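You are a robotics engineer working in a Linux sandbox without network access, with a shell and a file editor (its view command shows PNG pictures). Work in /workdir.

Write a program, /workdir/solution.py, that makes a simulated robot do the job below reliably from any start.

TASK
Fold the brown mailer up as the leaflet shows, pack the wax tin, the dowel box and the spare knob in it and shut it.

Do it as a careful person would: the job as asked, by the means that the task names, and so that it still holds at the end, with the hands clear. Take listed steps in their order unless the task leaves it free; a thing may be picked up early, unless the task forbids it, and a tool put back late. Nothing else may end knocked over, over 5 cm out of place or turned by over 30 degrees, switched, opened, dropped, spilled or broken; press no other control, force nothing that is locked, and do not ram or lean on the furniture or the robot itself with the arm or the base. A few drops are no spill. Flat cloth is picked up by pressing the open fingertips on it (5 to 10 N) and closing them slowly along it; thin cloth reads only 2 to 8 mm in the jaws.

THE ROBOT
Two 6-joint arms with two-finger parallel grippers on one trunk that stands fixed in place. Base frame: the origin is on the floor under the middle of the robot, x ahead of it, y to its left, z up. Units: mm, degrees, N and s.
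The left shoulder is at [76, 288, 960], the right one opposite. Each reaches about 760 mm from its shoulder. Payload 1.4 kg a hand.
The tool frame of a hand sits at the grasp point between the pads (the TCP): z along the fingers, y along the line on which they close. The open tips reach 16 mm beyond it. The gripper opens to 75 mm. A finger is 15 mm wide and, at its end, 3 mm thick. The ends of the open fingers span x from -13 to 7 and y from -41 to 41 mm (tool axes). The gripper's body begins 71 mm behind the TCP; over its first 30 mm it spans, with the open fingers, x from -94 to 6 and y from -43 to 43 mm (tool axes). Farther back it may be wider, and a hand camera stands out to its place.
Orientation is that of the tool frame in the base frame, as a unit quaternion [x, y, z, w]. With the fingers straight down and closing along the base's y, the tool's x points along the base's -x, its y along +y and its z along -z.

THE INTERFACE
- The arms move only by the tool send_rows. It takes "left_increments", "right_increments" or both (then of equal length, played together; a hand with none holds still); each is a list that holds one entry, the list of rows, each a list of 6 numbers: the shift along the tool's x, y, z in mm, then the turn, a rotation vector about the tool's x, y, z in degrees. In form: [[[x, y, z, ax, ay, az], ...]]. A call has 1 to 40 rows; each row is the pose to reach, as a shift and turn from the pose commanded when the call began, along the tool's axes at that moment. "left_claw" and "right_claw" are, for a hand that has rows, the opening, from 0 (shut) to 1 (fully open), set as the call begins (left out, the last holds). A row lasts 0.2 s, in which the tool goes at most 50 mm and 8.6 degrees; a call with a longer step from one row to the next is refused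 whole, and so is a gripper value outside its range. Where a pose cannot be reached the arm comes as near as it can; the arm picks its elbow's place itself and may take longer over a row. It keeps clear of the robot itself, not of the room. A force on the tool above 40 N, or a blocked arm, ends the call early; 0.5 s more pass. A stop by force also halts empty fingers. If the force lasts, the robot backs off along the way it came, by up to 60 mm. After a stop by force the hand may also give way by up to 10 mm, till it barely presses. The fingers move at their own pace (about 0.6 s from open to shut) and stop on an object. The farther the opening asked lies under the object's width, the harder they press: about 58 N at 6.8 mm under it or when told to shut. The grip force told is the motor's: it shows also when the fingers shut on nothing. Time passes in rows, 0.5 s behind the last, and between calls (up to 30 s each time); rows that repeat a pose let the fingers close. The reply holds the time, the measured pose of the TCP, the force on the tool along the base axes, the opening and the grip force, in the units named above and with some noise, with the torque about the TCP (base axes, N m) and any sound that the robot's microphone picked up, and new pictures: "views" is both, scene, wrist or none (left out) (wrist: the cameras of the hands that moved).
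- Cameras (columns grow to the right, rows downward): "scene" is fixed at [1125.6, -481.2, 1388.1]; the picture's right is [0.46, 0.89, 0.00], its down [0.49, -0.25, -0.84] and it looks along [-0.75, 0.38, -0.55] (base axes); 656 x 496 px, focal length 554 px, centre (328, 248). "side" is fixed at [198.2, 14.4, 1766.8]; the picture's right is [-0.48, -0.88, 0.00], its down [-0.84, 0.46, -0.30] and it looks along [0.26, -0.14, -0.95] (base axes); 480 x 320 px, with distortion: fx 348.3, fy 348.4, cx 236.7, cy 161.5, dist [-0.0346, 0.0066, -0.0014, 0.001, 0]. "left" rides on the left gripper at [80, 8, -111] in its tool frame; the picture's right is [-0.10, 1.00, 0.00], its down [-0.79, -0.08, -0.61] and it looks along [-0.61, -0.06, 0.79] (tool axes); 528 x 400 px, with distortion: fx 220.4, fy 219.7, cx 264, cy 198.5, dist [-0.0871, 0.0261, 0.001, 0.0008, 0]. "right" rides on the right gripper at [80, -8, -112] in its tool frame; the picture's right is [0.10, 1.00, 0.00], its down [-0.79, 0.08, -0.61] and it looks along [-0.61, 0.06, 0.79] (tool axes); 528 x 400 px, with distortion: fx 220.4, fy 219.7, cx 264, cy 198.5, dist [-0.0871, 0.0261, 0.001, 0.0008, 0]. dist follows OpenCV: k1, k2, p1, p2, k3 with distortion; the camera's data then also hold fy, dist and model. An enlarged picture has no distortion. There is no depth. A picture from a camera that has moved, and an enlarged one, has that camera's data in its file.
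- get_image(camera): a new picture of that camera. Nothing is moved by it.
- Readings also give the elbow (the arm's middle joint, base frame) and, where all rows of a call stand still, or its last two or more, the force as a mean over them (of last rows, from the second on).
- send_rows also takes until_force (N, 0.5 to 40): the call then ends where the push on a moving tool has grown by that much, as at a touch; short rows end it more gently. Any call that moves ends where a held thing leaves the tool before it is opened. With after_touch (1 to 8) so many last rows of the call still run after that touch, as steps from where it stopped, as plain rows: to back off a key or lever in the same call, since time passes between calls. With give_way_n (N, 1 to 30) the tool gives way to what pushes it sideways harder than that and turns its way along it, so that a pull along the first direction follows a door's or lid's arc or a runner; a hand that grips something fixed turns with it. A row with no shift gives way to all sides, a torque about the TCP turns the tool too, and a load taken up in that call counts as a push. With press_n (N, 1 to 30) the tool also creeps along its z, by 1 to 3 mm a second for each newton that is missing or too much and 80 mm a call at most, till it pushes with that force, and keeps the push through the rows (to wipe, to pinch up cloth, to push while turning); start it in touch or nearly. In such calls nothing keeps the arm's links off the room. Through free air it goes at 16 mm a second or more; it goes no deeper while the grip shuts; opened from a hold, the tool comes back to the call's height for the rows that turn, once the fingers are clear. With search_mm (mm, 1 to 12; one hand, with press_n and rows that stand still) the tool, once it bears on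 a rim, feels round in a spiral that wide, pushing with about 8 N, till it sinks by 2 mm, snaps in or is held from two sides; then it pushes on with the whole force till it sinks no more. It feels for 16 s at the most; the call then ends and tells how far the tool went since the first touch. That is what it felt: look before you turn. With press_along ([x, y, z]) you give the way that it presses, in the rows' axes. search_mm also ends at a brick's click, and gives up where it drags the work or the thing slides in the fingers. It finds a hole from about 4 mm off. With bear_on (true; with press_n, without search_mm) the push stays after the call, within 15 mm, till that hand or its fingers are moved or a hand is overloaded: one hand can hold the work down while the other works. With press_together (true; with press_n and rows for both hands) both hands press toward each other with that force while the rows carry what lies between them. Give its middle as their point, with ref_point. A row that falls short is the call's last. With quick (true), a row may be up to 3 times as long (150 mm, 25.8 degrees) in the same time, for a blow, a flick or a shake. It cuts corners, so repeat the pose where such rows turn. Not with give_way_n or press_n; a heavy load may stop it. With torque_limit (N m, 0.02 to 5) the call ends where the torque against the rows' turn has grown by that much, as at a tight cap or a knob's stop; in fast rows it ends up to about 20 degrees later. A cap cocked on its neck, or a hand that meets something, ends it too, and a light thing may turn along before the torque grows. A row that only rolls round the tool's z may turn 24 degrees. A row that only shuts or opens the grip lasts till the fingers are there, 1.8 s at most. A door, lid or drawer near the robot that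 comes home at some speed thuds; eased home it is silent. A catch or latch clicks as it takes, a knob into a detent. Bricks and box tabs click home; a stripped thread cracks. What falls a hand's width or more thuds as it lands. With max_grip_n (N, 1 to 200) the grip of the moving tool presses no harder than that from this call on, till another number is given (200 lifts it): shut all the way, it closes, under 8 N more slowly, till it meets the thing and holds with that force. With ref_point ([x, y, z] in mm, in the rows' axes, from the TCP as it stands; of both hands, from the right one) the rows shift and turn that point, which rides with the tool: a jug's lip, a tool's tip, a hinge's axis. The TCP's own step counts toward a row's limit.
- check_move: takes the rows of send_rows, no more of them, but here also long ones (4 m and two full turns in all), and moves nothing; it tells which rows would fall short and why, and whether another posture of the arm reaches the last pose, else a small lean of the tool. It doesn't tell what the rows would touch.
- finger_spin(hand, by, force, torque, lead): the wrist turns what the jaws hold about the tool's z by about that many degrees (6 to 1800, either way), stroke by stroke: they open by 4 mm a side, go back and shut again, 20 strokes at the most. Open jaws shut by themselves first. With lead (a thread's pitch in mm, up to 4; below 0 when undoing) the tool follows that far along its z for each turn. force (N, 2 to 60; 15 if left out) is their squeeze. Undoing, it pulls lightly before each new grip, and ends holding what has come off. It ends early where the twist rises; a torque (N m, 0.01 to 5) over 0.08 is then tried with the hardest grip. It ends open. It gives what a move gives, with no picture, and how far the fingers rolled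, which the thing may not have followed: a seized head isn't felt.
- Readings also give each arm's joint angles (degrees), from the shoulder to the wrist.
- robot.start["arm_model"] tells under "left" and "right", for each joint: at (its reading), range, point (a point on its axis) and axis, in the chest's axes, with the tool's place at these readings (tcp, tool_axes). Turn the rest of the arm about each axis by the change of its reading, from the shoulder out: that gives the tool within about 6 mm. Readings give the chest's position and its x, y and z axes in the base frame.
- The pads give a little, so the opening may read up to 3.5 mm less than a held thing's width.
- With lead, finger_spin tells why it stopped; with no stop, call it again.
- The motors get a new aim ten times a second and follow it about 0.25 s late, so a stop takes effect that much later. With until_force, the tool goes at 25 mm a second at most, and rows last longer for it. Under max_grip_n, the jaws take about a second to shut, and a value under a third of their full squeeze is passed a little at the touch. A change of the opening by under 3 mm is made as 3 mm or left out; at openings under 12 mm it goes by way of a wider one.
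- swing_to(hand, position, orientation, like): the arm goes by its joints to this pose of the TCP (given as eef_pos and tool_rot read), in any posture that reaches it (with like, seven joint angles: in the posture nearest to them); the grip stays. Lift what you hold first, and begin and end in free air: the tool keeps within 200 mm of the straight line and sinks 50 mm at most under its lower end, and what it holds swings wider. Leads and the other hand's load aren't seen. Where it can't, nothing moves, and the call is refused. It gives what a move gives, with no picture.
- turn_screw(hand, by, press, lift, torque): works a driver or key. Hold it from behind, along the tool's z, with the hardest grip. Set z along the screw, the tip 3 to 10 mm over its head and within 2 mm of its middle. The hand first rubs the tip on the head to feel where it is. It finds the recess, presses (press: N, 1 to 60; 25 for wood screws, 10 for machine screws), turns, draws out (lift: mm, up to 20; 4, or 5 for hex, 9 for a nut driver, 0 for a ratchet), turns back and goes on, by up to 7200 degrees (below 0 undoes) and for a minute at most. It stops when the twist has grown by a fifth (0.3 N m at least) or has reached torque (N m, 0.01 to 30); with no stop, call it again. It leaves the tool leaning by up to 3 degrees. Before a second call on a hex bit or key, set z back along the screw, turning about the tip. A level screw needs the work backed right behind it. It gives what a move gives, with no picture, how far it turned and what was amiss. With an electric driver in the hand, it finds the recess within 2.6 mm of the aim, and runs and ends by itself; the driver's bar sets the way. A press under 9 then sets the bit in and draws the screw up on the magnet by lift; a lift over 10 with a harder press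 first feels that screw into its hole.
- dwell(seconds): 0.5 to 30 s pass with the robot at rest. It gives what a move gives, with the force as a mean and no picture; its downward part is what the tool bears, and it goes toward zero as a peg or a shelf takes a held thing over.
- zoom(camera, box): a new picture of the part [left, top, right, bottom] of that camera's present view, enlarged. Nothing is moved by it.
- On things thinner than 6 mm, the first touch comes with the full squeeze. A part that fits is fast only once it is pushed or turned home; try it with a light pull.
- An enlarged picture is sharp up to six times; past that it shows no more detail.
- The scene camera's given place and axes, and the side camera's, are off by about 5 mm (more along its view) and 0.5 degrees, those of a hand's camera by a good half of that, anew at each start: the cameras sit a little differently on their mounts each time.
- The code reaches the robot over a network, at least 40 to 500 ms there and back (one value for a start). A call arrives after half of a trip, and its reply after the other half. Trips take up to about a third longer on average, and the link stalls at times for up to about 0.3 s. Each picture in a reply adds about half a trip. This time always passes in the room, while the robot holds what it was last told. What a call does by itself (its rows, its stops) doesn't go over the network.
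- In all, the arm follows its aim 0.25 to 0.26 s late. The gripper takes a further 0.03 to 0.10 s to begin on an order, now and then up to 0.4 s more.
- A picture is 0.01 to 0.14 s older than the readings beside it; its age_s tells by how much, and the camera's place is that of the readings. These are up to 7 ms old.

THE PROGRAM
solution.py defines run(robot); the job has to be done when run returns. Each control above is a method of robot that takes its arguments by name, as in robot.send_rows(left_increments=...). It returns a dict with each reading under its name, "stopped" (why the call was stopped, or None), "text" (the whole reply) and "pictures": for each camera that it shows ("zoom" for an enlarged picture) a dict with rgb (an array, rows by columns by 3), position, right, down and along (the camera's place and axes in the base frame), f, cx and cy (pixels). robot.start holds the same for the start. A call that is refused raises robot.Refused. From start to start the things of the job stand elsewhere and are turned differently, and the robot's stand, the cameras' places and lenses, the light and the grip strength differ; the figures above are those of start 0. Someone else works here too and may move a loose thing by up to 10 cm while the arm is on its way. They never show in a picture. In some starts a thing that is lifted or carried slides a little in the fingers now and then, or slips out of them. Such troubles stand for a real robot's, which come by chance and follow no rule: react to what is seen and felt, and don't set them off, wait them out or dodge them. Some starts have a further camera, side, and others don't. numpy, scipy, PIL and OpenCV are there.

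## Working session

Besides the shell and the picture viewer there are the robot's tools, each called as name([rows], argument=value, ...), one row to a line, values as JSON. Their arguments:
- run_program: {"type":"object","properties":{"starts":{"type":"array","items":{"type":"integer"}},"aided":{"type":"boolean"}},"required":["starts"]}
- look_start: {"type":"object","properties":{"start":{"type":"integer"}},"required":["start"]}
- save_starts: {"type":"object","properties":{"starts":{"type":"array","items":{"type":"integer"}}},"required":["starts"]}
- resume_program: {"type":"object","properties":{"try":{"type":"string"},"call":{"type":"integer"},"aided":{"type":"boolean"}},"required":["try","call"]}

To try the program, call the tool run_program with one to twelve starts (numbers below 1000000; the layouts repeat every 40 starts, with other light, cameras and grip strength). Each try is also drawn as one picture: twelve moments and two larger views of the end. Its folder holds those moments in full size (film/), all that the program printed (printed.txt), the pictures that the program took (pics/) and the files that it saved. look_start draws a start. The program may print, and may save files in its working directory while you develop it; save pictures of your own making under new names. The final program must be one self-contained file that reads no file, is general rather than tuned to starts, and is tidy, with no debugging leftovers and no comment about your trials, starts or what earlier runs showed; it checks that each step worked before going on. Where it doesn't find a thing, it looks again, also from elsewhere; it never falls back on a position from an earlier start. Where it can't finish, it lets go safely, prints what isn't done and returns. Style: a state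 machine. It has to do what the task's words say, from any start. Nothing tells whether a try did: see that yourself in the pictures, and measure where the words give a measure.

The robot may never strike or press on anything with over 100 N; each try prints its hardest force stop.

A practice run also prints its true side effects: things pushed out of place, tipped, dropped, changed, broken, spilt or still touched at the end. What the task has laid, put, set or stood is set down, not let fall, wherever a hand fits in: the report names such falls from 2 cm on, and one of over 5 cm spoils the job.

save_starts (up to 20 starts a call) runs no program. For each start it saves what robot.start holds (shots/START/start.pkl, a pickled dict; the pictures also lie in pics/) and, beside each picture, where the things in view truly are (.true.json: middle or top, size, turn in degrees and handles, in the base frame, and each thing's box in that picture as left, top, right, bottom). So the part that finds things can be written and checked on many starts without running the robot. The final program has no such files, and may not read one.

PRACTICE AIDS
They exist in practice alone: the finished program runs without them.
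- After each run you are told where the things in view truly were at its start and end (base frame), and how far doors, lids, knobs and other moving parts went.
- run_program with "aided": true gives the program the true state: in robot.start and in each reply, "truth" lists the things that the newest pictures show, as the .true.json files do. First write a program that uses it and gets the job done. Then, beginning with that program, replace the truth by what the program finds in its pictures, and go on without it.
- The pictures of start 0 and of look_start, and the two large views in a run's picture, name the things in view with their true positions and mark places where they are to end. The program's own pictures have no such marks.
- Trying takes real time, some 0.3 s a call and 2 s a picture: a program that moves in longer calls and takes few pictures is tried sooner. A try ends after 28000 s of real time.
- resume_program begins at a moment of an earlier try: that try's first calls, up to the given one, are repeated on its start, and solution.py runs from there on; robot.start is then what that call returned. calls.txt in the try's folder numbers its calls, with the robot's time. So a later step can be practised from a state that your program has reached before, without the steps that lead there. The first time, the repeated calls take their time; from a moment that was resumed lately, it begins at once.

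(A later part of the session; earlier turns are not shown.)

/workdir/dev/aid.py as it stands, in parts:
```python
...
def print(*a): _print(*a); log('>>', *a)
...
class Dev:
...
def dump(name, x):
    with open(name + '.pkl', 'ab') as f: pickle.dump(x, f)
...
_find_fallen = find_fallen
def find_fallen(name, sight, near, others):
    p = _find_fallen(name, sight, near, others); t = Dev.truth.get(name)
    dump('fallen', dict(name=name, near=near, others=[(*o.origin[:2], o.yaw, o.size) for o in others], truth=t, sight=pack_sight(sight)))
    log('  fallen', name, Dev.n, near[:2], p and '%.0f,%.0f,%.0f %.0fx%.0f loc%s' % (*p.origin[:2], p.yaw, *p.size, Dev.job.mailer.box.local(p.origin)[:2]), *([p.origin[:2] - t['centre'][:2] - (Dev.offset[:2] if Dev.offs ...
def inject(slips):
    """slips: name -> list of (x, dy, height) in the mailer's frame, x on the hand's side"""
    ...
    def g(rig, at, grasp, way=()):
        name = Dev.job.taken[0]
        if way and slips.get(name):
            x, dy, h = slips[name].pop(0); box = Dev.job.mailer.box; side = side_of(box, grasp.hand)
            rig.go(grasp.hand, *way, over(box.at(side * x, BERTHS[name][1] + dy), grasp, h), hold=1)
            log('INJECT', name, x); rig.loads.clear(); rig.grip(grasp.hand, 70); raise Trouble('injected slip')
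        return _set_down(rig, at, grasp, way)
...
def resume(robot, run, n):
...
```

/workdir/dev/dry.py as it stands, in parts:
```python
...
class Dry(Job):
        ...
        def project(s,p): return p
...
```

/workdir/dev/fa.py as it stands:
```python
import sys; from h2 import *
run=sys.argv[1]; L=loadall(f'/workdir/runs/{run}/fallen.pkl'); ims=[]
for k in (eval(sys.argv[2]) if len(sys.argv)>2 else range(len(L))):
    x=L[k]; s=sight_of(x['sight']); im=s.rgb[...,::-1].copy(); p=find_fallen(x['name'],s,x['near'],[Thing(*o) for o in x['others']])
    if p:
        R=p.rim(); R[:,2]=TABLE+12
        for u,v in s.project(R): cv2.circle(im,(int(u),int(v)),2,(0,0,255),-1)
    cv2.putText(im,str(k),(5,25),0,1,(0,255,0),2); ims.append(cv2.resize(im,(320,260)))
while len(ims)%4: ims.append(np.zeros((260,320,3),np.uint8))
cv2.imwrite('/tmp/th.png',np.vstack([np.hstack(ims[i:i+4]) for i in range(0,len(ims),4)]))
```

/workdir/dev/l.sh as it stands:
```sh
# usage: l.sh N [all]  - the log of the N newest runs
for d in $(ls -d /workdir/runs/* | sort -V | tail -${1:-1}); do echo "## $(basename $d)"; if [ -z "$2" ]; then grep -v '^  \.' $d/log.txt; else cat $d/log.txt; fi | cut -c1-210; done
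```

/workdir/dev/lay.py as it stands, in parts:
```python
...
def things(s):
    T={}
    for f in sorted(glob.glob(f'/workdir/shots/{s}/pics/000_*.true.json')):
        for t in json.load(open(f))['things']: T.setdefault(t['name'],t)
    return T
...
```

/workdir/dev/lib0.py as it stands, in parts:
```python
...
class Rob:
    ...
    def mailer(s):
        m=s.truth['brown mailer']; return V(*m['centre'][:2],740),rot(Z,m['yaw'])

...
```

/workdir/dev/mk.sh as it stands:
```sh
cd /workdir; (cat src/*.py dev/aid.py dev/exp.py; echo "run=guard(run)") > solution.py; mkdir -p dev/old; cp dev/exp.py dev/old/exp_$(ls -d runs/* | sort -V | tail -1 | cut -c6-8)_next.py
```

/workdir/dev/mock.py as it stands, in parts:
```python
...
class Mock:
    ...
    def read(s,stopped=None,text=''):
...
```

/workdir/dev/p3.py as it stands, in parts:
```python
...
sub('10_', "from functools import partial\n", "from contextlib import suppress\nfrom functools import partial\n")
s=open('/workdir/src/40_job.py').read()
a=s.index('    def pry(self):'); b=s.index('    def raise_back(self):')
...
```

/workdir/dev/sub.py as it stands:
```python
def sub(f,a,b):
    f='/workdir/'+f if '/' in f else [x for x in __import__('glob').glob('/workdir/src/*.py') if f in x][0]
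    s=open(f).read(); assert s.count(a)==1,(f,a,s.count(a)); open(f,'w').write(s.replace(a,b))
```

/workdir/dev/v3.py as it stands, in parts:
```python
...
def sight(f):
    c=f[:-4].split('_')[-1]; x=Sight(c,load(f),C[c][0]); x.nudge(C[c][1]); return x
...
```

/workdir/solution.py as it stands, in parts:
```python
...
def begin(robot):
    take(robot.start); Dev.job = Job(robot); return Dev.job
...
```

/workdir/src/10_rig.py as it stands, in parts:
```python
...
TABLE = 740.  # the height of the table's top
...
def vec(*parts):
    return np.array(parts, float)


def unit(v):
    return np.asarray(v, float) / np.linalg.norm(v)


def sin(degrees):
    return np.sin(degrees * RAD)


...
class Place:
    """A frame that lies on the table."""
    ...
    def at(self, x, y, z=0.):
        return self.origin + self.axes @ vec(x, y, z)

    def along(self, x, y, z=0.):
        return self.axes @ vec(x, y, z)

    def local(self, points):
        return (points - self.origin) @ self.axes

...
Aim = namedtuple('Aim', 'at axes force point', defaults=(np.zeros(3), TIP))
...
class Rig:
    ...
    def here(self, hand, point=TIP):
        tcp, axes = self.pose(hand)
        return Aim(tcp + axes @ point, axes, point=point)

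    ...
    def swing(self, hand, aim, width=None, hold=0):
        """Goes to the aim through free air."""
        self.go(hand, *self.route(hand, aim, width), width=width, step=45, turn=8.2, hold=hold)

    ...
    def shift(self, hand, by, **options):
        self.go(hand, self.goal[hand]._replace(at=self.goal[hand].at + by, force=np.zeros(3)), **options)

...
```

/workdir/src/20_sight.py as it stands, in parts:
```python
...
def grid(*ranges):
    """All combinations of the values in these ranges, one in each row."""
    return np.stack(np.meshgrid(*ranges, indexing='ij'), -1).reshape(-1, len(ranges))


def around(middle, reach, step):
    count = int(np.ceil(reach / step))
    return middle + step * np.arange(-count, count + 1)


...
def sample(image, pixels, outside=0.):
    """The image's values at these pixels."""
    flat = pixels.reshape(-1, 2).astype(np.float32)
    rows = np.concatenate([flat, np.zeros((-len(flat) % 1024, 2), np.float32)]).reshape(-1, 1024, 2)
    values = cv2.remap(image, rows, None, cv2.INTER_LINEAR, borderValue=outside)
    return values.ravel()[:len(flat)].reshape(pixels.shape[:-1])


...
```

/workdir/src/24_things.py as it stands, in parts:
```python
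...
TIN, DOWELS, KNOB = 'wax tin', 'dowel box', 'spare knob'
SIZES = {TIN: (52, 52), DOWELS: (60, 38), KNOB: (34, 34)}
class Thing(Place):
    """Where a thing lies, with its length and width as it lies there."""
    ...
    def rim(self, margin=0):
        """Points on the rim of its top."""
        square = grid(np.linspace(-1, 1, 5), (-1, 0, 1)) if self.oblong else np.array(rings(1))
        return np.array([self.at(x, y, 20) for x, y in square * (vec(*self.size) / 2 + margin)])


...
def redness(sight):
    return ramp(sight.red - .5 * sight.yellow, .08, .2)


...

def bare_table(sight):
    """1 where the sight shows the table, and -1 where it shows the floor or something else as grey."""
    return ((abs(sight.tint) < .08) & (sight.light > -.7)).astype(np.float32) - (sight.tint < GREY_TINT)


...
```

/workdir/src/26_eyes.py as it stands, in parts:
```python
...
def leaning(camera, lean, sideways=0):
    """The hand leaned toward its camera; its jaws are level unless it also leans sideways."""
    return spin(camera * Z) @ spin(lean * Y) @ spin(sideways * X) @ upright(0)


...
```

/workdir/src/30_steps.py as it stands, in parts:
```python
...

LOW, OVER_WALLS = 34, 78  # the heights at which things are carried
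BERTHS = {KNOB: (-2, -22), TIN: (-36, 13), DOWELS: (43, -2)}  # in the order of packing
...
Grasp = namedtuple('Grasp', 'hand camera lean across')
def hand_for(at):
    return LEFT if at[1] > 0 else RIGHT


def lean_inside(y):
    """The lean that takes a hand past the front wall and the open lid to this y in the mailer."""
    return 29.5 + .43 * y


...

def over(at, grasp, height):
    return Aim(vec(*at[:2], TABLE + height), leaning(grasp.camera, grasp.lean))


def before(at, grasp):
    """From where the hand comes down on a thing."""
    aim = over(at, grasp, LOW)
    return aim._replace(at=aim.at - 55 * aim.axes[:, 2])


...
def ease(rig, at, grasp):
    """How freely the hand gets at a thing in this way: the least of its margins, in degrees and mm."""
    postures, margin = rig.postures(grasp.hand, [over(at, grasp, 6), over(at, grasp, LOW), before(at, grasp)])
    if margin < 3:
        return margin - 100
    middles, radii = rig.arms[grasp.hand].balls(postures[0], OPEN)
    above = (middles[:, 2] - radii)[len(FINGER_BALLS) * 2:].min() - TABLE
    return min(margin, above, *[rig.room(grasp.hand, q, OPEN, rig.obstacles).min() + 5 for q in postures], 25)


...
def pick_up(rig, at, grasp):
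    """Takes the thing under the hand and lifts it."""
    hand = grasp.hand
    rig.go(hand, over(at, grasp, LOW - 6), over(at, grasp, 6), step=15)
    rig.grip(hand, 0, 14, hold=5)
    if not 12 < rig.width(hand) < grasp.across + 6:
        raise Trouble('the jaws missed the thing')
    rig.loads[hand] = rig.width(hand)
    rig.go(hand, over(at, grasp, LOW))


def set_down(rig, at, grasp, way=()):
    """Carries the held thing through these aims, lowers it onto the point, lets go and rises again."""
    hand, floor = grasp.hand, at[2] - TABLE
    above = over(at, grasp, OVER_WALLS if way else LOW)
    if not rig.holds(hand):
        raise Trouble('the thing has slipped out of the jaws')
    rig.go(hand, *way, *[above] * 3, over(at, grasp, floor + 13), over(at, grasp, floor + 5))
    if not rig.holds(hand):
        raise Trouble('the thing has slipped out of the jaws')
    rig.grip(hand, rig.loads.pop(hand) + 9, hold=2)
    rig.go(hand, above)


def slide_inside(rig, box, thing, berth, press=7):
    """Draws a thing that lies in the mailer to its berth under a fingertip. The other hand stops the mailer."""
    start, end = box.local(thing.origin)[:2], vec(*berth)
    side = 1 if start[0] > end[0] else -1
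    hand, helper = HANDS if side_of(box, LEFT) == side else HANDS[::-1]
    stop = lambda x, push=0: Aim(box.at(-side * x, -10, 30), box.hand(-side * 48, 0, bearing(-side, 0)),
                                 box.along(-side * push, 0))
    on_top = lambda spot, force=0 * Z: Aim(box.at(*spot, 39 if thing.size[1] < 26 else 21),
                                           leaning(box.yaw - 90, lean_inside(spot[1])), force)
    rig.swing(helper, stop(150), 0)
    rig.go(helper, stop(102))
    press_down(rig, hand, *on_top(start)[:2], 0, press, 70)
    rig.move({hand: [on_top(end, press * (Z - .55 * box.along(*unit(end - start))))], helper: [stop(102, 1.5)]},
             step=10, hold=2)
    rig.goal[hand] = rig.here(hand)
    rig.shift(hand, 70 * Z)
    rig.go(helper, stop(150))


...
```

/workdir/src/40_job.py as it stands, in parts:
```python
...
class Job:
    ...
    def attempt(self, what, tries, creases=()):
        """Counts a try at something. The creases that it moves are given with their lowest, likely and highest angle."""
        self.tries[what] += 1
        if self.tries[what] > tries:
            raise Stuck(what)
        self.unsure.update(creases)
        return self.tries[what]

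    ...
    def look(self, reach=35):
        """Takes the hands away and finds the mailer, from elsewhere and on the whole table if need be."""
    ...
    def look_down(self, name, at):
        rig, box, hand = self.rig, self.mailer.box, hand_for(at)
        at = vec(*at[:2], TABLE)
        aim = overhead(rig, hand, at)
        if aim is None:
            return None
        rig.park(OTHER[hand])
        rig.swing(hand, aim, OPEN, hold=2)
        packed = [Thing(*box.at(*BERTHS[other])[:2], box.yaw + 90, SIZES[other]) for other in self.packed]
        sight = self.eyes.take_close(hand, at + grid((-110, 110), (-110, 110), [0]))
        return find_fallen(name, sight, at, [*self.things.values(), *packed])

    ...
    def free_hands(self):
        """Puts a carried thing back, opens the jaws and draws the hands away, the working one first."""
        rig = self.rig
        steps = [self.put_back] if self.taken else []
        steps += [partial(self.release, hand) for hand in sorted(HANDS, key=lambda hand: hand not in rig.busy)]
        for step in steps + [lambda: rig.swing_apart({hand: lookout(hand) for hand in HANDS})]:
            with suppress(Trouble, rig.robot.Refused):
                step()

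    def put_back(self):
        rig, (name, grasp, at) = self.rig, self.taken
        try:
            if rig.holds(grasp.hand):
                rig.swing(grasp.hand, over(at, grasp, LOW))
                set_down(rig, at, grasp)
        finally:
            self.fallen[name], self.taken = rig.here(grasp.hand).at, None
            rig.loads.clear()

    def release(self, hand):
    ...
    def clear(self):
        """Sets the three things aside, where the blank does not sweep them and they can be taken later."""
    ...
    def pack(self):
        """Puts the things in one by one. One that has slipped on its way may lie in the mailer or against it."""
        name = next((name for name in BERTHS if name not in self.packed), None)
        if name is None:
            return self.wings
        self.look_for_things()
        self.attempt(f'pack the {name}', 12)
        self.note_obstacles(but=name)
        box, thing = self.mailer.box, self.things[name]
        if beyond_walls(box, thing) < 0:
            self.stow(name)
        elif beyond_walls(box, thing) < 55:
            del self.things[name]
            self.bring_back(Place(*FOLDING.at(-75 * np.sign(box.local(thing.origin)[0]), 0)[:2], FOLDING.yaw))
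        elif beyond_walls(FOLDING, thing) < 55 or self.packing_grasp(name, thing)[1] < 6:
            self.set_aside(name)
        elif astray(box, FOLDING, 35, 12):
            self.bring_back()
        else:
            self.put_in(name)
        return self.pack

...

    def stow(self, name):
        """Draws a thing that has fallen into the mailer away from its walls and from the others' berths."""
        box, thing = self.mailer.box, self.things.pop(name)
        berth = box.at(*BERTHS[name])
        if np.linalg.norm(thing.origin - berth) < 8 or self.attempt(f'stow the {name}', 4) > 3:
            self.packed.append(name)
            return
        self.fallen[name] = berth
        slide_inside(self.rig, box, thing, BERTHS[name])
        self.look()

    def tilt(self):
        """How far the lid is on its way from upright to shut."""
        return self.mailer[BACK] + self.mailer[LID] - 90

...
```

View /tmp/th.png

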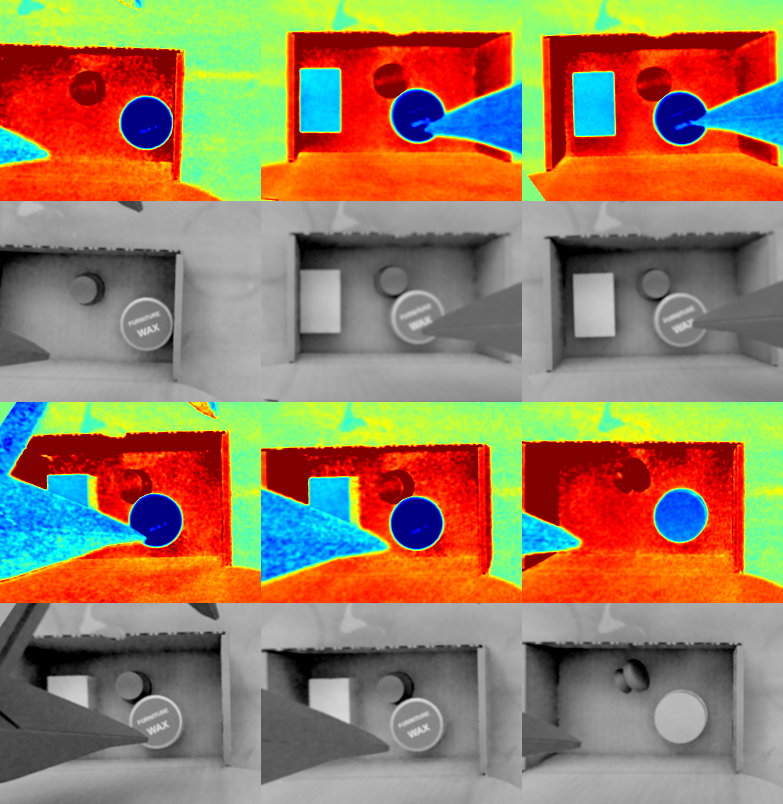

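```bash
cd /workdir/dev; cat > e.py <<'EOF'
from sub import sub
s=open('/workdir/src/24_things.py').read()
a=s.index('def find_fallen('); b=s.index('def bare_table')
s=s[:a]+'''def find_fallen(name, sight, near, box, others):
    """The thing, with any side up, in a view from above: the nearest patch of its colour and size, or None."""
    xs, ys = around(near[0], 170, 1), around(near[1], 170, 1)
    points = grid(xs, ys, [TABLE + 12])
    if name == KNOB:
        mask = sample(redness(sight), sight.project(points), 1.) > .4
    else:  # inside the mailer the light is browner
        inside = (abs(box.local(points)[:, :2]) < (90, 52)).all(1)
        mask = sample(sight.tint, sight.project(points), -1.) < np.where(inside, .03, -.11)
    mask = mask.reshape(len(xs), -1).astype(np.uint8)
    for other in others:
        cv2.fillConvexPoly(mask, cv2.convexHull((other.rim(4)[:, 1::-1] - (ys[0], xs[0])).astype(np.int32)), 0)
    mask = cv2.morphologyEx(mask, cv2.MORPH_OPEN, np.ones((7, 7), np.uint8))
    found = []
    for outline in cv2.findContours(mask, cv2.RETR_EXTERNAL, cv2.CHAIN_APPROX_SIMPLE)[0]:
        (y, x), (a, b), angle = cv2.minAreaRect(outline)
        whole = 0 < outline.min() and outline.max() < len(xs) - 1
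        if whole and .75 < max(a, b) / SIZES[name][0] < 1.3 and min(a, b) > 14:
            found.append(Thing(xs[0] + x, ys[0] + y, 90 * (a > b) - angle, (max(a, b), min(a, b))))
    return min(found, key=lambda thing: np.linalg.norm(thing.origin - near), default=None)


'''+s[b:]
open('/workdir/src/24_things.py','w').write(s)
sub('40_',"find_fallen(name, sight, at, [*self","find_fallen(name, sight, at, box, [*self")
sub('dev/aid.py',"def find_fallen(name, sight, near, others):\n    p = _find_fallen(name, sight, near, others)","def find_fallen(name, sight, near, box, others):\n    p = _find_fallen(name, sight, near, box, others)")
sub('dev/aid.py',"dump('fallen', dict(name=name, near=near,","dump('fallen', dict(name=name, near=near, box=(*box.origin[:2], box.yaw),")
sub('dev/fa.py',"x['near'],[Thing","x['near'],Place(*x.get('box',(386,0,-90))),[Thing")
sub('dev/fa.py',"    if p:\n","    print(k,x['name'],p and ('%.0f,%.0f,%.0f %.0fx%.0f'%(*p.origin[:2],p.yaw,*p.size)),x['truth']['centre'])\n    if p:\n")
sub('30_','''def over(at, grasp, height):
    return Aim(vec(*at[:2], TABLE + height), leaning(grasp.camera, grasp.lean))
''','''def over(at, grasp, height):
    """The hand with the lowest corner of its fingertips that high over the point."""
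    return Aim(at + (height + 6 * abs(sin(grasp.lean))) * Z, leaning(grasp.camera, grasp.lean))
''')
sub('30_',"LOW, OVER_WALLS = 34, 78  # the heights at which things are carried","TAKING, LOW, OVER_WALLS = 2, 31, 74  # the heights of the fingertips when they take a thing and when they carry it")
sub('30_',"[over(at, grasp, 6), over(at, grasp, LOW), before(at, grasp)]","[over(at, grasp, TAKING), over(at, grasp, LOW), before(at, grasp)]")
sub('30_',"over(at, grasp, LOW - 6), over(at, grasp, 6), step=15)","over(at, grasp, LOW - 6), over(at, grasp, TAKING), step=15)")
sub('30_',"grasp.across + 6:","grasp.across + 8:")
sub('30_',"    hand, floor = grasp.hand, at[2] - TABLE\n    above = over(at, grasp, OVER_WALLS if way else LOW)\n","    hand, above = grasp.hand, over(at, grasp, OVER_WALLS if way else LOW)\n")
sub('30_',"over(at, grasp, floor + 13), over(at, grasp, floor + 5))","over(at, grasp, TAKING + 7), over(at, grasp, TAKING - 1))")
sub('30_',"press * (Z - .55 * box.along(*unit(end - start)))","press * (Z - .35 * box.along(*unit(end - start)))")
sub('30_','''def slide_inside(''','''def reseat(rig, box, thing, berth):
    """Takes up a thing that lies near its berth in the mailer, and sets it down there."""
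    hand, (x, y, _) = hand_for(thing.origin), box.local(thing.origin)
    grasp = Grasp(hand, box.yaw - 90, lean_inside(y), np.ptp(box.local(thing.rim())[:, 0]))
    rig.swing(hand, over(thing.origin, grasp, OVER_WALLS + 20), grasp.across + 16)
    pick_up(rig, box.at(x, y, 1.6), grasp)
    set_down(rig, box.at(*berth, 1.6), grasp)
    rig.shift(hand, 50 * Z)


def slide_inside(''')
s=open('/workdir/src/40_job.py').read()
a=s.index('    def stow(self'); b=s.index('    def tilt(self')
s=s[:a]+'''    def stow(self, name):
        """Brings a thing that has fallen into the mailer to its berth, clear of the flaps and the other things."""
        box, thing = self.mailer.box, self.things.pop(name)
        turn, self.fallen[name] = self.attempt(f'stow the {name}', 6), box.at(*BERTHS[name])
        if turn < 4 and np.linalg.norm(thing.origin - self.fallen[name]) > 10:
            slide_inside(self.rig, box, thing, BERTHS[name])
        else:
            if turn < 6:
                reseat(self.rig, box, thing, BERTHS[name])
            self.packed.append(name)
        self.look()

'''+s[b:]
open('/workdir/src/40_job.py','w').write(s)
sub('40_','''            self.fallen[name], self.taken = rig.here(grasp.hand).at, None
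            rig.loads.clear()
''','''            self.fallen[name], self.taken = rig.here(grasp.hand).at, None
''')
sub('40_','''        rig = self.rig
        rig.goal[hand] = rig.here(hand)
''','''        rig = self.rig
        rig.loads.pop(hand, None)
        rig.goal[hand] = rig.here(hand)
''')
sub('40_',"self.attempt(f'pack the {name}', 12)","self.attempt(f'pack the {name}', 14)")
EOF
python3 e.py; python3 fa.py 086_start69 "list(range(0,2))+list(range(16,30))"; cd ..; cat > dev/exp.py <<'EOF'
def run(robot):
    Dev.override = False; Dev.stop = 'wings'
    job = resume(robot, '084_start69', 369)
    job.things.clear()
    inject({KNOB: [(97, 0, 74), (50, 0, 74)], TIN: [(88, 0, 74)], DOWELS: [(89, 0, 74)]})
    job.run()
EOF
sh dev/mk.sh
```

```text
0 spare knob None [376.0, -234.0, 751.0]
1 spare knob 376,-236,-90 30x29 [376.0, -234.0, 751.0]
16 dowel box 408,-137,7 63x40 [399.0, -84.0, 817.0]
17 dowel box 409,-135,7 63x40 [399.0, -84.0, 817.0]
18 dowel box 408,-135,7 63x40 [399.0, -84.0, 817.0]
19 dowel box 408,-135,7 63x40 [399.0, -84.0, 817.0]
20 dowel box 406,-429,0 62x39 [405.0, -427.0, 750.0]
21 dowel box 405,-429,0 62x40 [405.0, -427.0, 750.0]
22 dowel box 385,-70,0 63x38 [385.0, -69.0, 752.0]
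23 dowel box None [385.0, -69.0, 752.0]
24 dowel box 389,-58,0 63x41 [388.0, -56.0, 752.0]
25 dowel box None [388.0, -56.0, 752.0]
26 dowel box 388,-57,0 63x41 [388.0, -55.0, 752.0]
27 dowel box None [388.0, -55.0, 752.0]
28 dowel box 368,-56,0 63x41 [369.0, -53.0, 752.0]
29 dowel box None [369.0, -53.0, 752.0]
```

resume_program(try="084_start69", call=369, aided=true)

```text
start 69: the program ran to its end; ended at 963 s after 154 calls; force stops 0; side effects: care knob is still touched; care knob was dropped, not set down; spare knob was let fall 7 cm into its place; picture: runs/087_start69/film.png
truly, at the start (base frame, mm): brown mailer middle [484.0, -28.0, 741.0], turned 134.0 degrees; wax tin middle [430.0, 352.0, 750.0], turned 81.0 degrees; brown mailer inside top [481.0, -31.0, 742.0], turned 134.0 degrees; dowel box middle [512.0, -270.0, 750.0], turned 126.0 degrees; spare knob middle [684.0, -214.0, 751.0], turned -50.0 degrees; brown mailer right inner wall middle [359.0, 103.0, 741.0], turned to 0.0 degrees (shut 90.0, open 0.0); brown mailer right wall top middle [379.0, 82.0, 741.0], turned to 0.0 degrees (shut 90.0, open 0.0); brown mailer right outer wall middle [399.0, 61.0, 741.0], turned to -0.0 degrees (shut 90.0, open 0.0); brown mailer right back ear middle [344.0, 1.0, 741.0], turned to 0.0 degrees (shut 90.0, open 0.0); brown mailer right front ear middle [461.0, 113.0, 741.0], turned to -0.0 degrees (shut 90.0, open 0.0); brown mailer right lid wing middle [289.0, -66.0, 741.0], turned to 0.0 degrees (shut 90.0, open 0.0); brown mailer back wall middle [424.0, -85.0, 741.0], turned to -0.0 degrees (shut 90.0, open 0.0); brown mailer front wall middle [544.0, 29.0, 741.0], turned to 0.0 degrees (shut 90.0, open 0.0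); brown mailer lid middle [365.0, -142.0, 741.0], turned to -0.0 degrees (shut 90.0, open 0.0); brown mailer tuck flap middle [308.0, -196.0, 741.0], turned to -0.0 degrees (shut 90.0, open 0.0); brown mailer left back ear middle [507.0, -170.0, 741.0], turned to 0.0 degrees (shut 90.0, open 0.0)
truly, at the end (base frame, mm): brown mailer middle [405.0, 16.0, 741.0], turned -91.0 degrees; wax tin middle [398.0, 444.0, 750.0], turned 82.0 degrees; brown mailer inside top [409.0, 16.0, 742.0], turned -91.0 degrees; dowel box middle [501.0, -491.0, 750.0], turned 121.0 degrees; spare knob middle [385.0, 9.0, 782.0], turned -117.0 degrees; brown mailer front wall middle [349.0, 18.0, 768.0], turned to 89.3 degrees (shut 90.0, open 0.0); brown mailer back wall middle [461.0, 15.0, 768.0], turned to 89.3 degrees (shut 90.0, open 0.0); brown mailer right wall top middle [403.0, -78.0, 795.0], turned to 89.1 degrees (shut 90.0, open 0.0); brown mailer right inner wall middle [403.0, -75.0, 769.0], turned to 91.3 degrees (shut 90.0, open 0.0); brown mailer right outer wall middle [403.0, -80.0, 768.0], turned to 89.5 degrees (shut 90.0, open 0.0); brown mailer lid middle [462.0, 15.0, 850.0], turned to 0.3 degrees (shut 90.0, open 0.0); brown mailer left inner wall middle [407.0, 108.0, 769.0], turned to 92.3 degrees (shut 90.0, open 0.0); brown mailer left wall top middle [407.0, 110.0, 795.0], turned to 88.1 degrees (shut 90.0, open 0.0); brown mailer left outer wall middle [407.0, 112.0, 768.0], turned to 89.5 degrees (shut 90.0, open 0.0); brown mailer right lid wing middle [460.0, -93.0, 852.0], turned to -0.3 degrees (shut 90.0, open 0.0); brown mailer left lid wing middle [465.0, 122.0, 852.0], turned to -0.2 degrees (shut 90.0, open 0.0)
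truly, parts that move: brown mailer right inner wall turns from 90 (shut) to 0 (open) degrees: 0 at the start, 0 to 91.3 on the way, 91.3 at the end; brown mailer right wall top turns from 90 (shut) to 0 (open) degrees: 0 at the start, 0 to 89.1 on the way, 89.1 at the end; brown mailer right outer wall turns from 90 (shut) to 0 (open) degrees: -0 at the start, -0 to 89.5 on the way, 89.5 at the end; brown mailer right back ear turns from 90 (shut) to 0 (open) degrees: 0 at the start, 0 to 89.5 on the way, 89.5 at the end; brown mailer right front ear turns from 90 (shut) to 0 (open) degrees: -0 at the start, -0 to 89.5 on the way, 89.5 at the end; brown mailer right lid wing turns from 90 (shut) to 0 (open) degrees: 0 at the start, -0.3 to 0 on the way, -0.3 at the end; brown mailer back wall turns from 90 (shut) to 0 (open) degrees: -0 at the start, -0 to 89.3 on the way, 89.3 at the end; brown mailer front wall turns from 90 (shut) to 0 (open) degrees: 0 at the start, 0 to 89.3 on the way, 89.3 at the end
In "pack": injected slip.
In "pack": injected slip.
```

```bash
cd /workdir; sh dev/l.sh 1 | cut -c1-170 | grep -v "^LOOK.*q0.[5-9]" | head -70; cd dev; python3 fa.py 087_start69 "range(1,len(L),2)" > /dev/null
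```

```text
## 087_start69
  thing spare knob 4 411,-432,0 [ 2.7 -0.6] 
  thing wax tin 4 403,443,0 [2.2 0.4] 
  thing dowel box 4 504,-492,122 [-0.1  0.7] yaw0
  thing spare knob 1 409,-432,0 [ 0.2 -0.6] 
INJECT spare knob 97
STATE pack 369..388 t757 real31
>> In "pack": injected slip.
  fallen spare knob 401 [384.5 -80.6] 380,-189,-90 33x32 loc[204.8 -22.8] [-3.1 -2.7] z751 yaw-84 tilt0
  fallen spare knob 404 [ 379.5 -189.1] 379,-187,-90 31x31 loc[202.3 -23.4] [-3.6 -0.2] z751 yaw-84 tilt0
INJECT spare knob 50
STATE pack 398..422 t806 real67
>> In "pack": injected slip.
  fallen spare knob 435 [384.6 -35.5] 374,-24,-90 34x33 loc[ 40.4 -32.8] [-1.5  0.9] z753 yaw-115 tilt0
  fallen spare knob 438 [374.1 -24.5] 375,-25,-90 33x33 loc[ 40.9 -32.2] [-1.   0.4] z753 yaw-115 tilt0
STATE pack 432..457 t856 real107
  fallen spare knob 460 [386.1  17.7] 385,1,-90 33x32 loc[ 14.2 -22.7] [-0.5 -1.4] z753 yaw-117 tilt0
  fallen spare knob 463 [385.1   1.2] 385,1,-90 34x33 loc[ 14.3 -23.2] [-1.  -1.4] z753 yaw-117 tilt0
STATE pack 457..482 t895 real137
  fallen spare knob 485 [386.   17.6] 386,5,-90 33x33 loc[ 10.5 -21. ] [-0.1 -0.5] z753 yaw-117 tilt0
  fallen spare knob 488 [386.5   5.1] 385,5,-90 34x31 loc[ 10.5 -22.5] [-1.6 -0.5] z753 yaw-117 tilt0
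STATE pack 482..507 t933 real166
  fallen spare knob 510 [386.3  17.5] 386,8,-90 33x31 loc[  7.6 -21.8] [-0.8 -0.6] z753 yaw-117 tilt0
  fallen spare knob 513 [385.8   8. ] 385,7,-90 33x32 loc[  8.1 -22.8] [-1.8 -1.1] z753 yaw-117 tilt0
STATE pack 507..523 t962 real185
g:2366 run:2383 run:1698 g:2341 pack:2130 stow:2170 reseat:1532 g:2324  TypeError("'NoneType' object is not subscriptable")
END n523 t962 real185
```

View /tmp/th.png

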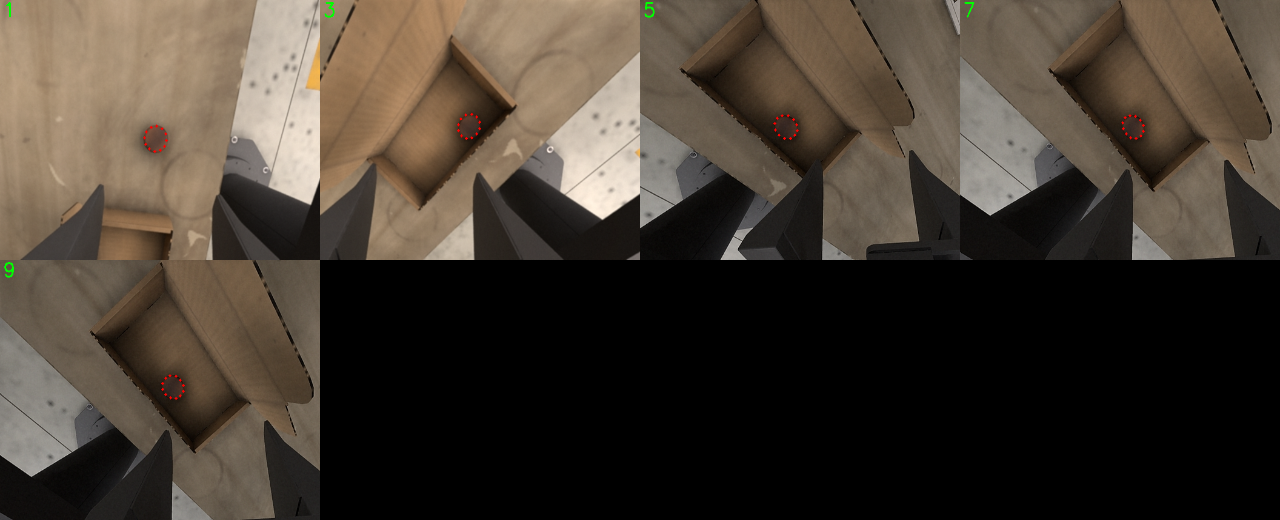

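```bash
cd /workdir/dev; python3 - <<'EOF'
from sub import sub
sub('dev/aid.py',"name = Dev.job.taken[0]\n","name = way and Dev.job.taken[0]\n")
sub('40_',"self.fallen[name]) > 10:","self.fallen[name]) > 17:")
EOF
cd ..; cat > dev/exp.py <<'EOF'
def run(robot):
    Dev.override = False
    job = resume(robot, '084_start69', 369)
    job.things.clear()
    inject({KNOB: [(86, 0, 74)], TIN: [(88, 0, 74)], DOWELS: [(89, 0, 74)]})
    job.run()
EOF
sh dev/mk.sh
```

```text
(no output)
```

resume_program(try="084_start69", call=369, aided=true)

```text
start 69: the program ran to its end; ended at 1187 s after 278 calls; force stops 0; side effects: none; picture: runs/088_start69/film.png
truly, at the start (base frame, mm): brown mailer middle [484.0, -28.0, 741.0], turned 134.0 degrees; wax tin middle [430.0, 352.0, 750.0], turned 81.0 degrees; brown mailer inside top [481.0, -31.0, 742.0], turned 134.0 degrees; dowel box middle [512.0, -270.0, 750.0], turned 126.0 degrees; spare knob middle [684.0, -214.0, 751.0], turned -50.0 degrees; brown mailer right inner wall middle [359.0, 103.0, 741.0], turned to 0.0 degrees (shut 90.0, open 0.0); brown mailer right wall top middle [379.0, 82.0, 741.0], turned to 0.0 degrees (shut 90.0, open 0.0); brown mailer right outer wall middle [399.0, 61.0, 741.0], turned to -0.0 degrees (shut 90.0, open 0.0); brown mailer right back ear middle [344.0, 1.0, 741.0], turned to 0.0 degrees (shut 90.0, open 0.0); brown mailer right front ear middle [461.0, 113.0, 741.0], turned to -0.0 degrees (shut 90.0, open 0.0); brown mailer right lid wing middle [289.0, -66.0, 741.0], turned to 0.0 degrees (shut 90.0, open 0.0); brown mailer back wall middle [424.0, -85.0, 741.0], turned to -0.0 degrees (shut 90.0, open 0.0); brown mailer front wall middle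 [544.0, 29.0, 741.0], turned to 0.0 degrees (shut 90.0, open 0.0); brown mailer lid middle [365.0, -142.0, 741.0], turned to -0.0 degrees (shut 90.0, open 0.0); brown mailer tuck flap middle [308.0, -196.0, 741.0], turned to -0.0 degrees (shut 90.0, open 0.0); brown mailer left back ear middle [507.0, -170.0, 741.0], turned to 0.0 degrees (shut 90.0, open 0.0)
truly, at the end (base frame, mm): brown mailer middle [372.0, 14.0, 741.0], turned -97.0 degrees; wax tin middle [388.0, 44.0, 752.0], turned -118.0 degrees; brown mailer inside top [376.0, 14.0, 742.0], turned -97.0 degrees; dowel box middle [369.0, -23.0, 752.0], turned 169.0 degrees; brown mailer right wall top middle [361.0, -79.0, 795.0], turned to 88.0 degrees (shut 90.0, open 0.0); brown mailer left wall top middle [382.0, 108.0, 795.0], turned to 87.5 degrees (shut 90.0, open 0.0); brown mailer right lid wing middle [361.0, -69.0, 773.0], turned to 100.9 degrees (shut 90.0, open 0.0); brown mailer right outer wall middle [361.0, -81.0, 768.0], turned to 89.5 degrees (shut 90.0, open 0.0); brown mailer right inner wall middle [361.0, -76.0, 769.0], turned to 91.2 degrees (shut 90.0, open 0.0); brown mailer left lid wing middle [380.0, 98.0, 773.0], turned to 100.1 degrees (shut 90.0, open 0.0); brown mailer left outer wall middle [383.0, 110.0, 768.0], turned to 89.5 degrees (shut 90.0, open 0.0); brown mailer left inner wall middle [382.0, 105.0, 769.0], turned to 91.9 degrees (shut 90.0, open 0.0); brown mailer lid middle [371.0, 14.0, 793.0], turned to 90.8 degrees (shut 90.0, open 0.0); brown mailer front wall middle [316.0, 21.0, 768.0], turned to 89.1 degrees (shut 90.0, open 0.0); brown mailer tuck flap middle [318.0, 21.0, 767.0], turned to 88.8 degrees (shut 90.0, open 0.0); brown mailer back wall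 middle [427.0, 8.0, 768.0], turned to 91.4 degrees (shut 90.0, open 0.0)
truly, parts that move: brown mailer right inner wall turns from 90 (shut) to 0 (open) degrees: 0 at the start, 0 to 91.3 on the way, 91.2 at the end; brown mailer right wall top turns from 90 (shut) to 0 (open) degrees: 0 at the start, 0 to 89.1 on the way, 88 at the end; brown mailer right outer wall turns from 90 (shut) to 0 (open) degrees: -0 at the start, -0 to 89.5 on the way, 89.5 at the end; brown mailer right back ear turns from 90 (shut) to 0 (open) degrees: 0 at the start, 0 to 89.5 on the way, 89.5 at the end; brown mailer right front ear turns from 90 (shut) to 0 (open) degrees: -0 at the start, -0 to 89.5 on the way, 89.5 at the end; brown mailer right lid wing turns from 90 (shut) to 0 (open) degrees: 0 at the start, -0.3 to 169.7 on the way, 100.9 at the end; brown mailer back wall turns from 90 (shut) to 0 (open) degrees: -0 at the start, -0 to 91.4 on the way, 91.4 at the end; brown mailer front wall turns from 90 (shut) to 0 (open) degrees: 0 at the start, 0 to 90.4 on the way, 89.1 at the end
In "pack": injected slip.
In "pack": injected slip.
In "pack": injected slip.
The mailer is folded, packed and shut.
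```

```bash
cd /workdir; sh dev/l.sh 1 | cut -c1-150 | grep -v "^LOOK.*q0.[5-9]" | head -70; cd dev; python3 fa.py 088_start69 "range(1,len(L),2)" > /dev/null
```

```text
## 088_start69
  thing spare knob 4 410,-432,0 [ 1.2 -0.6] 
  thing wax tin 4 403,442,0 [ 2.2 -0.3] 
  thing dowel box 4 504,-492,122 [-0.1  0.7] yaw0
  thing spare knob 1 409,-432,0 [ 0.4 -0.6] 
INJECT spare knob 86
STATE pack 369..388 t757 real28
>> In "pack": injected slip.
  fallen spare knob 401 [384.6 -69.9] 384,-34,-90 31x31 loc[ 49.9 -23. ] [-1.5 -1. ] z753 yaw76 tilt180
  fallen spare knob 404 [384.1 -34.4] 385,-33,-90 31x31 loc[ 48.4 -22.5] [-1.   0.5] z753 yaw76 tilt180
STATE pack 398..423 t806 real68
  fallen spare knob 426 [386.2  18. ] 387,1,-90 32x31 loc[ 14.5 -20.9] [-0.9 -0.6] z753 yaw76 tilt180
  fallen spare knob 429 [386.7   1. ] 386,0,0 32x31 loc[ 15.  -21.9] [-1.9 -1.1] z753 yaw76 tilt180
STATE pack 423..448 t846 real102
  fallen spare knob 451 [385.9  17.7] 386,2,0 32x31 loc[ 13.1 -21.5] [-1.7 -0.3] z753 yaw76 tilt180
  fallen spare knob 454 [385.9   2.2] 386,1,-90 32x31 loc[ 14. -21.] [-1.2 -1.3] z753 yaw76 tilt180
STATE pack 448..474 t884 real132
  thing wax tin 1 404,442,0 [ 3.9 -0.3] 
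INJECT wax tin 88
STATE pack 474..487 t905 real149
>> In "pack": injected slip.
  fallen wax tin 500 [421.8 103.7] 418,61,-90 53x52 loc[-46.7   8.3] [-0.8 -0.4] z752 yaw-113 tilt180
  fallen wax tin 503 [417.8  61.2] 416,62,-90 51x51 loc[-47.2   6.8] [-2.3  0.1] z752 yaw-113 tilt180
STATE pack 497..523 t956 real196
  thing dowel box 1 503,-496,120 [-0.8 -3.3] yaw-1
INJECT dowel box 89
STATE pack 523..536 t981 real217
>> In "pack": injected slip.
  fallen dowel box 549 [395.8 -64.4] 395,-27,-5 64x41 loc[51.6 -7.4] [-1.2  2.4] z752 yaw175 tilt180
  fallen dowel box 552 [395.3 -27. ] 395,-28,-5 64x41 loc[52.3 -7.2] [-1.1  1.7] z752 yaw175 tilt180
STATE pack 546..572 t1031 real270
STATE wings 572..589 t1065 real323
STATE wings 589..606 t1101 real378
STATE tuck 606..629 t1146 real481
STATE shut 629..647 t1185 real538
>> The mailer is folded, packed and shut.
END n647 t1185 real538
```

View /tmp/th.png

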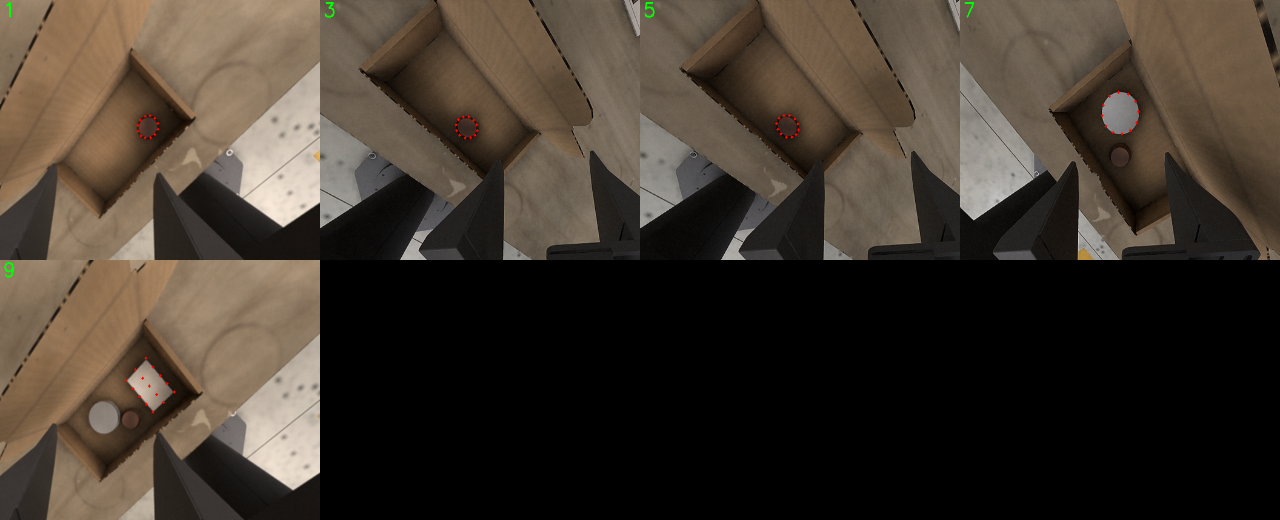

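```bash
cd /workdir; cat > dev/exp.py <<'EOF'
def run(robot):
    Dev.override = False
    begin(robot).run()
EOF
cat src/*.py > solution.py; python3 -c "import ast;ast.parse(open('solution.py').read())"; wc solution.py
```

```text
  2217  13323 107962 solution.py
```

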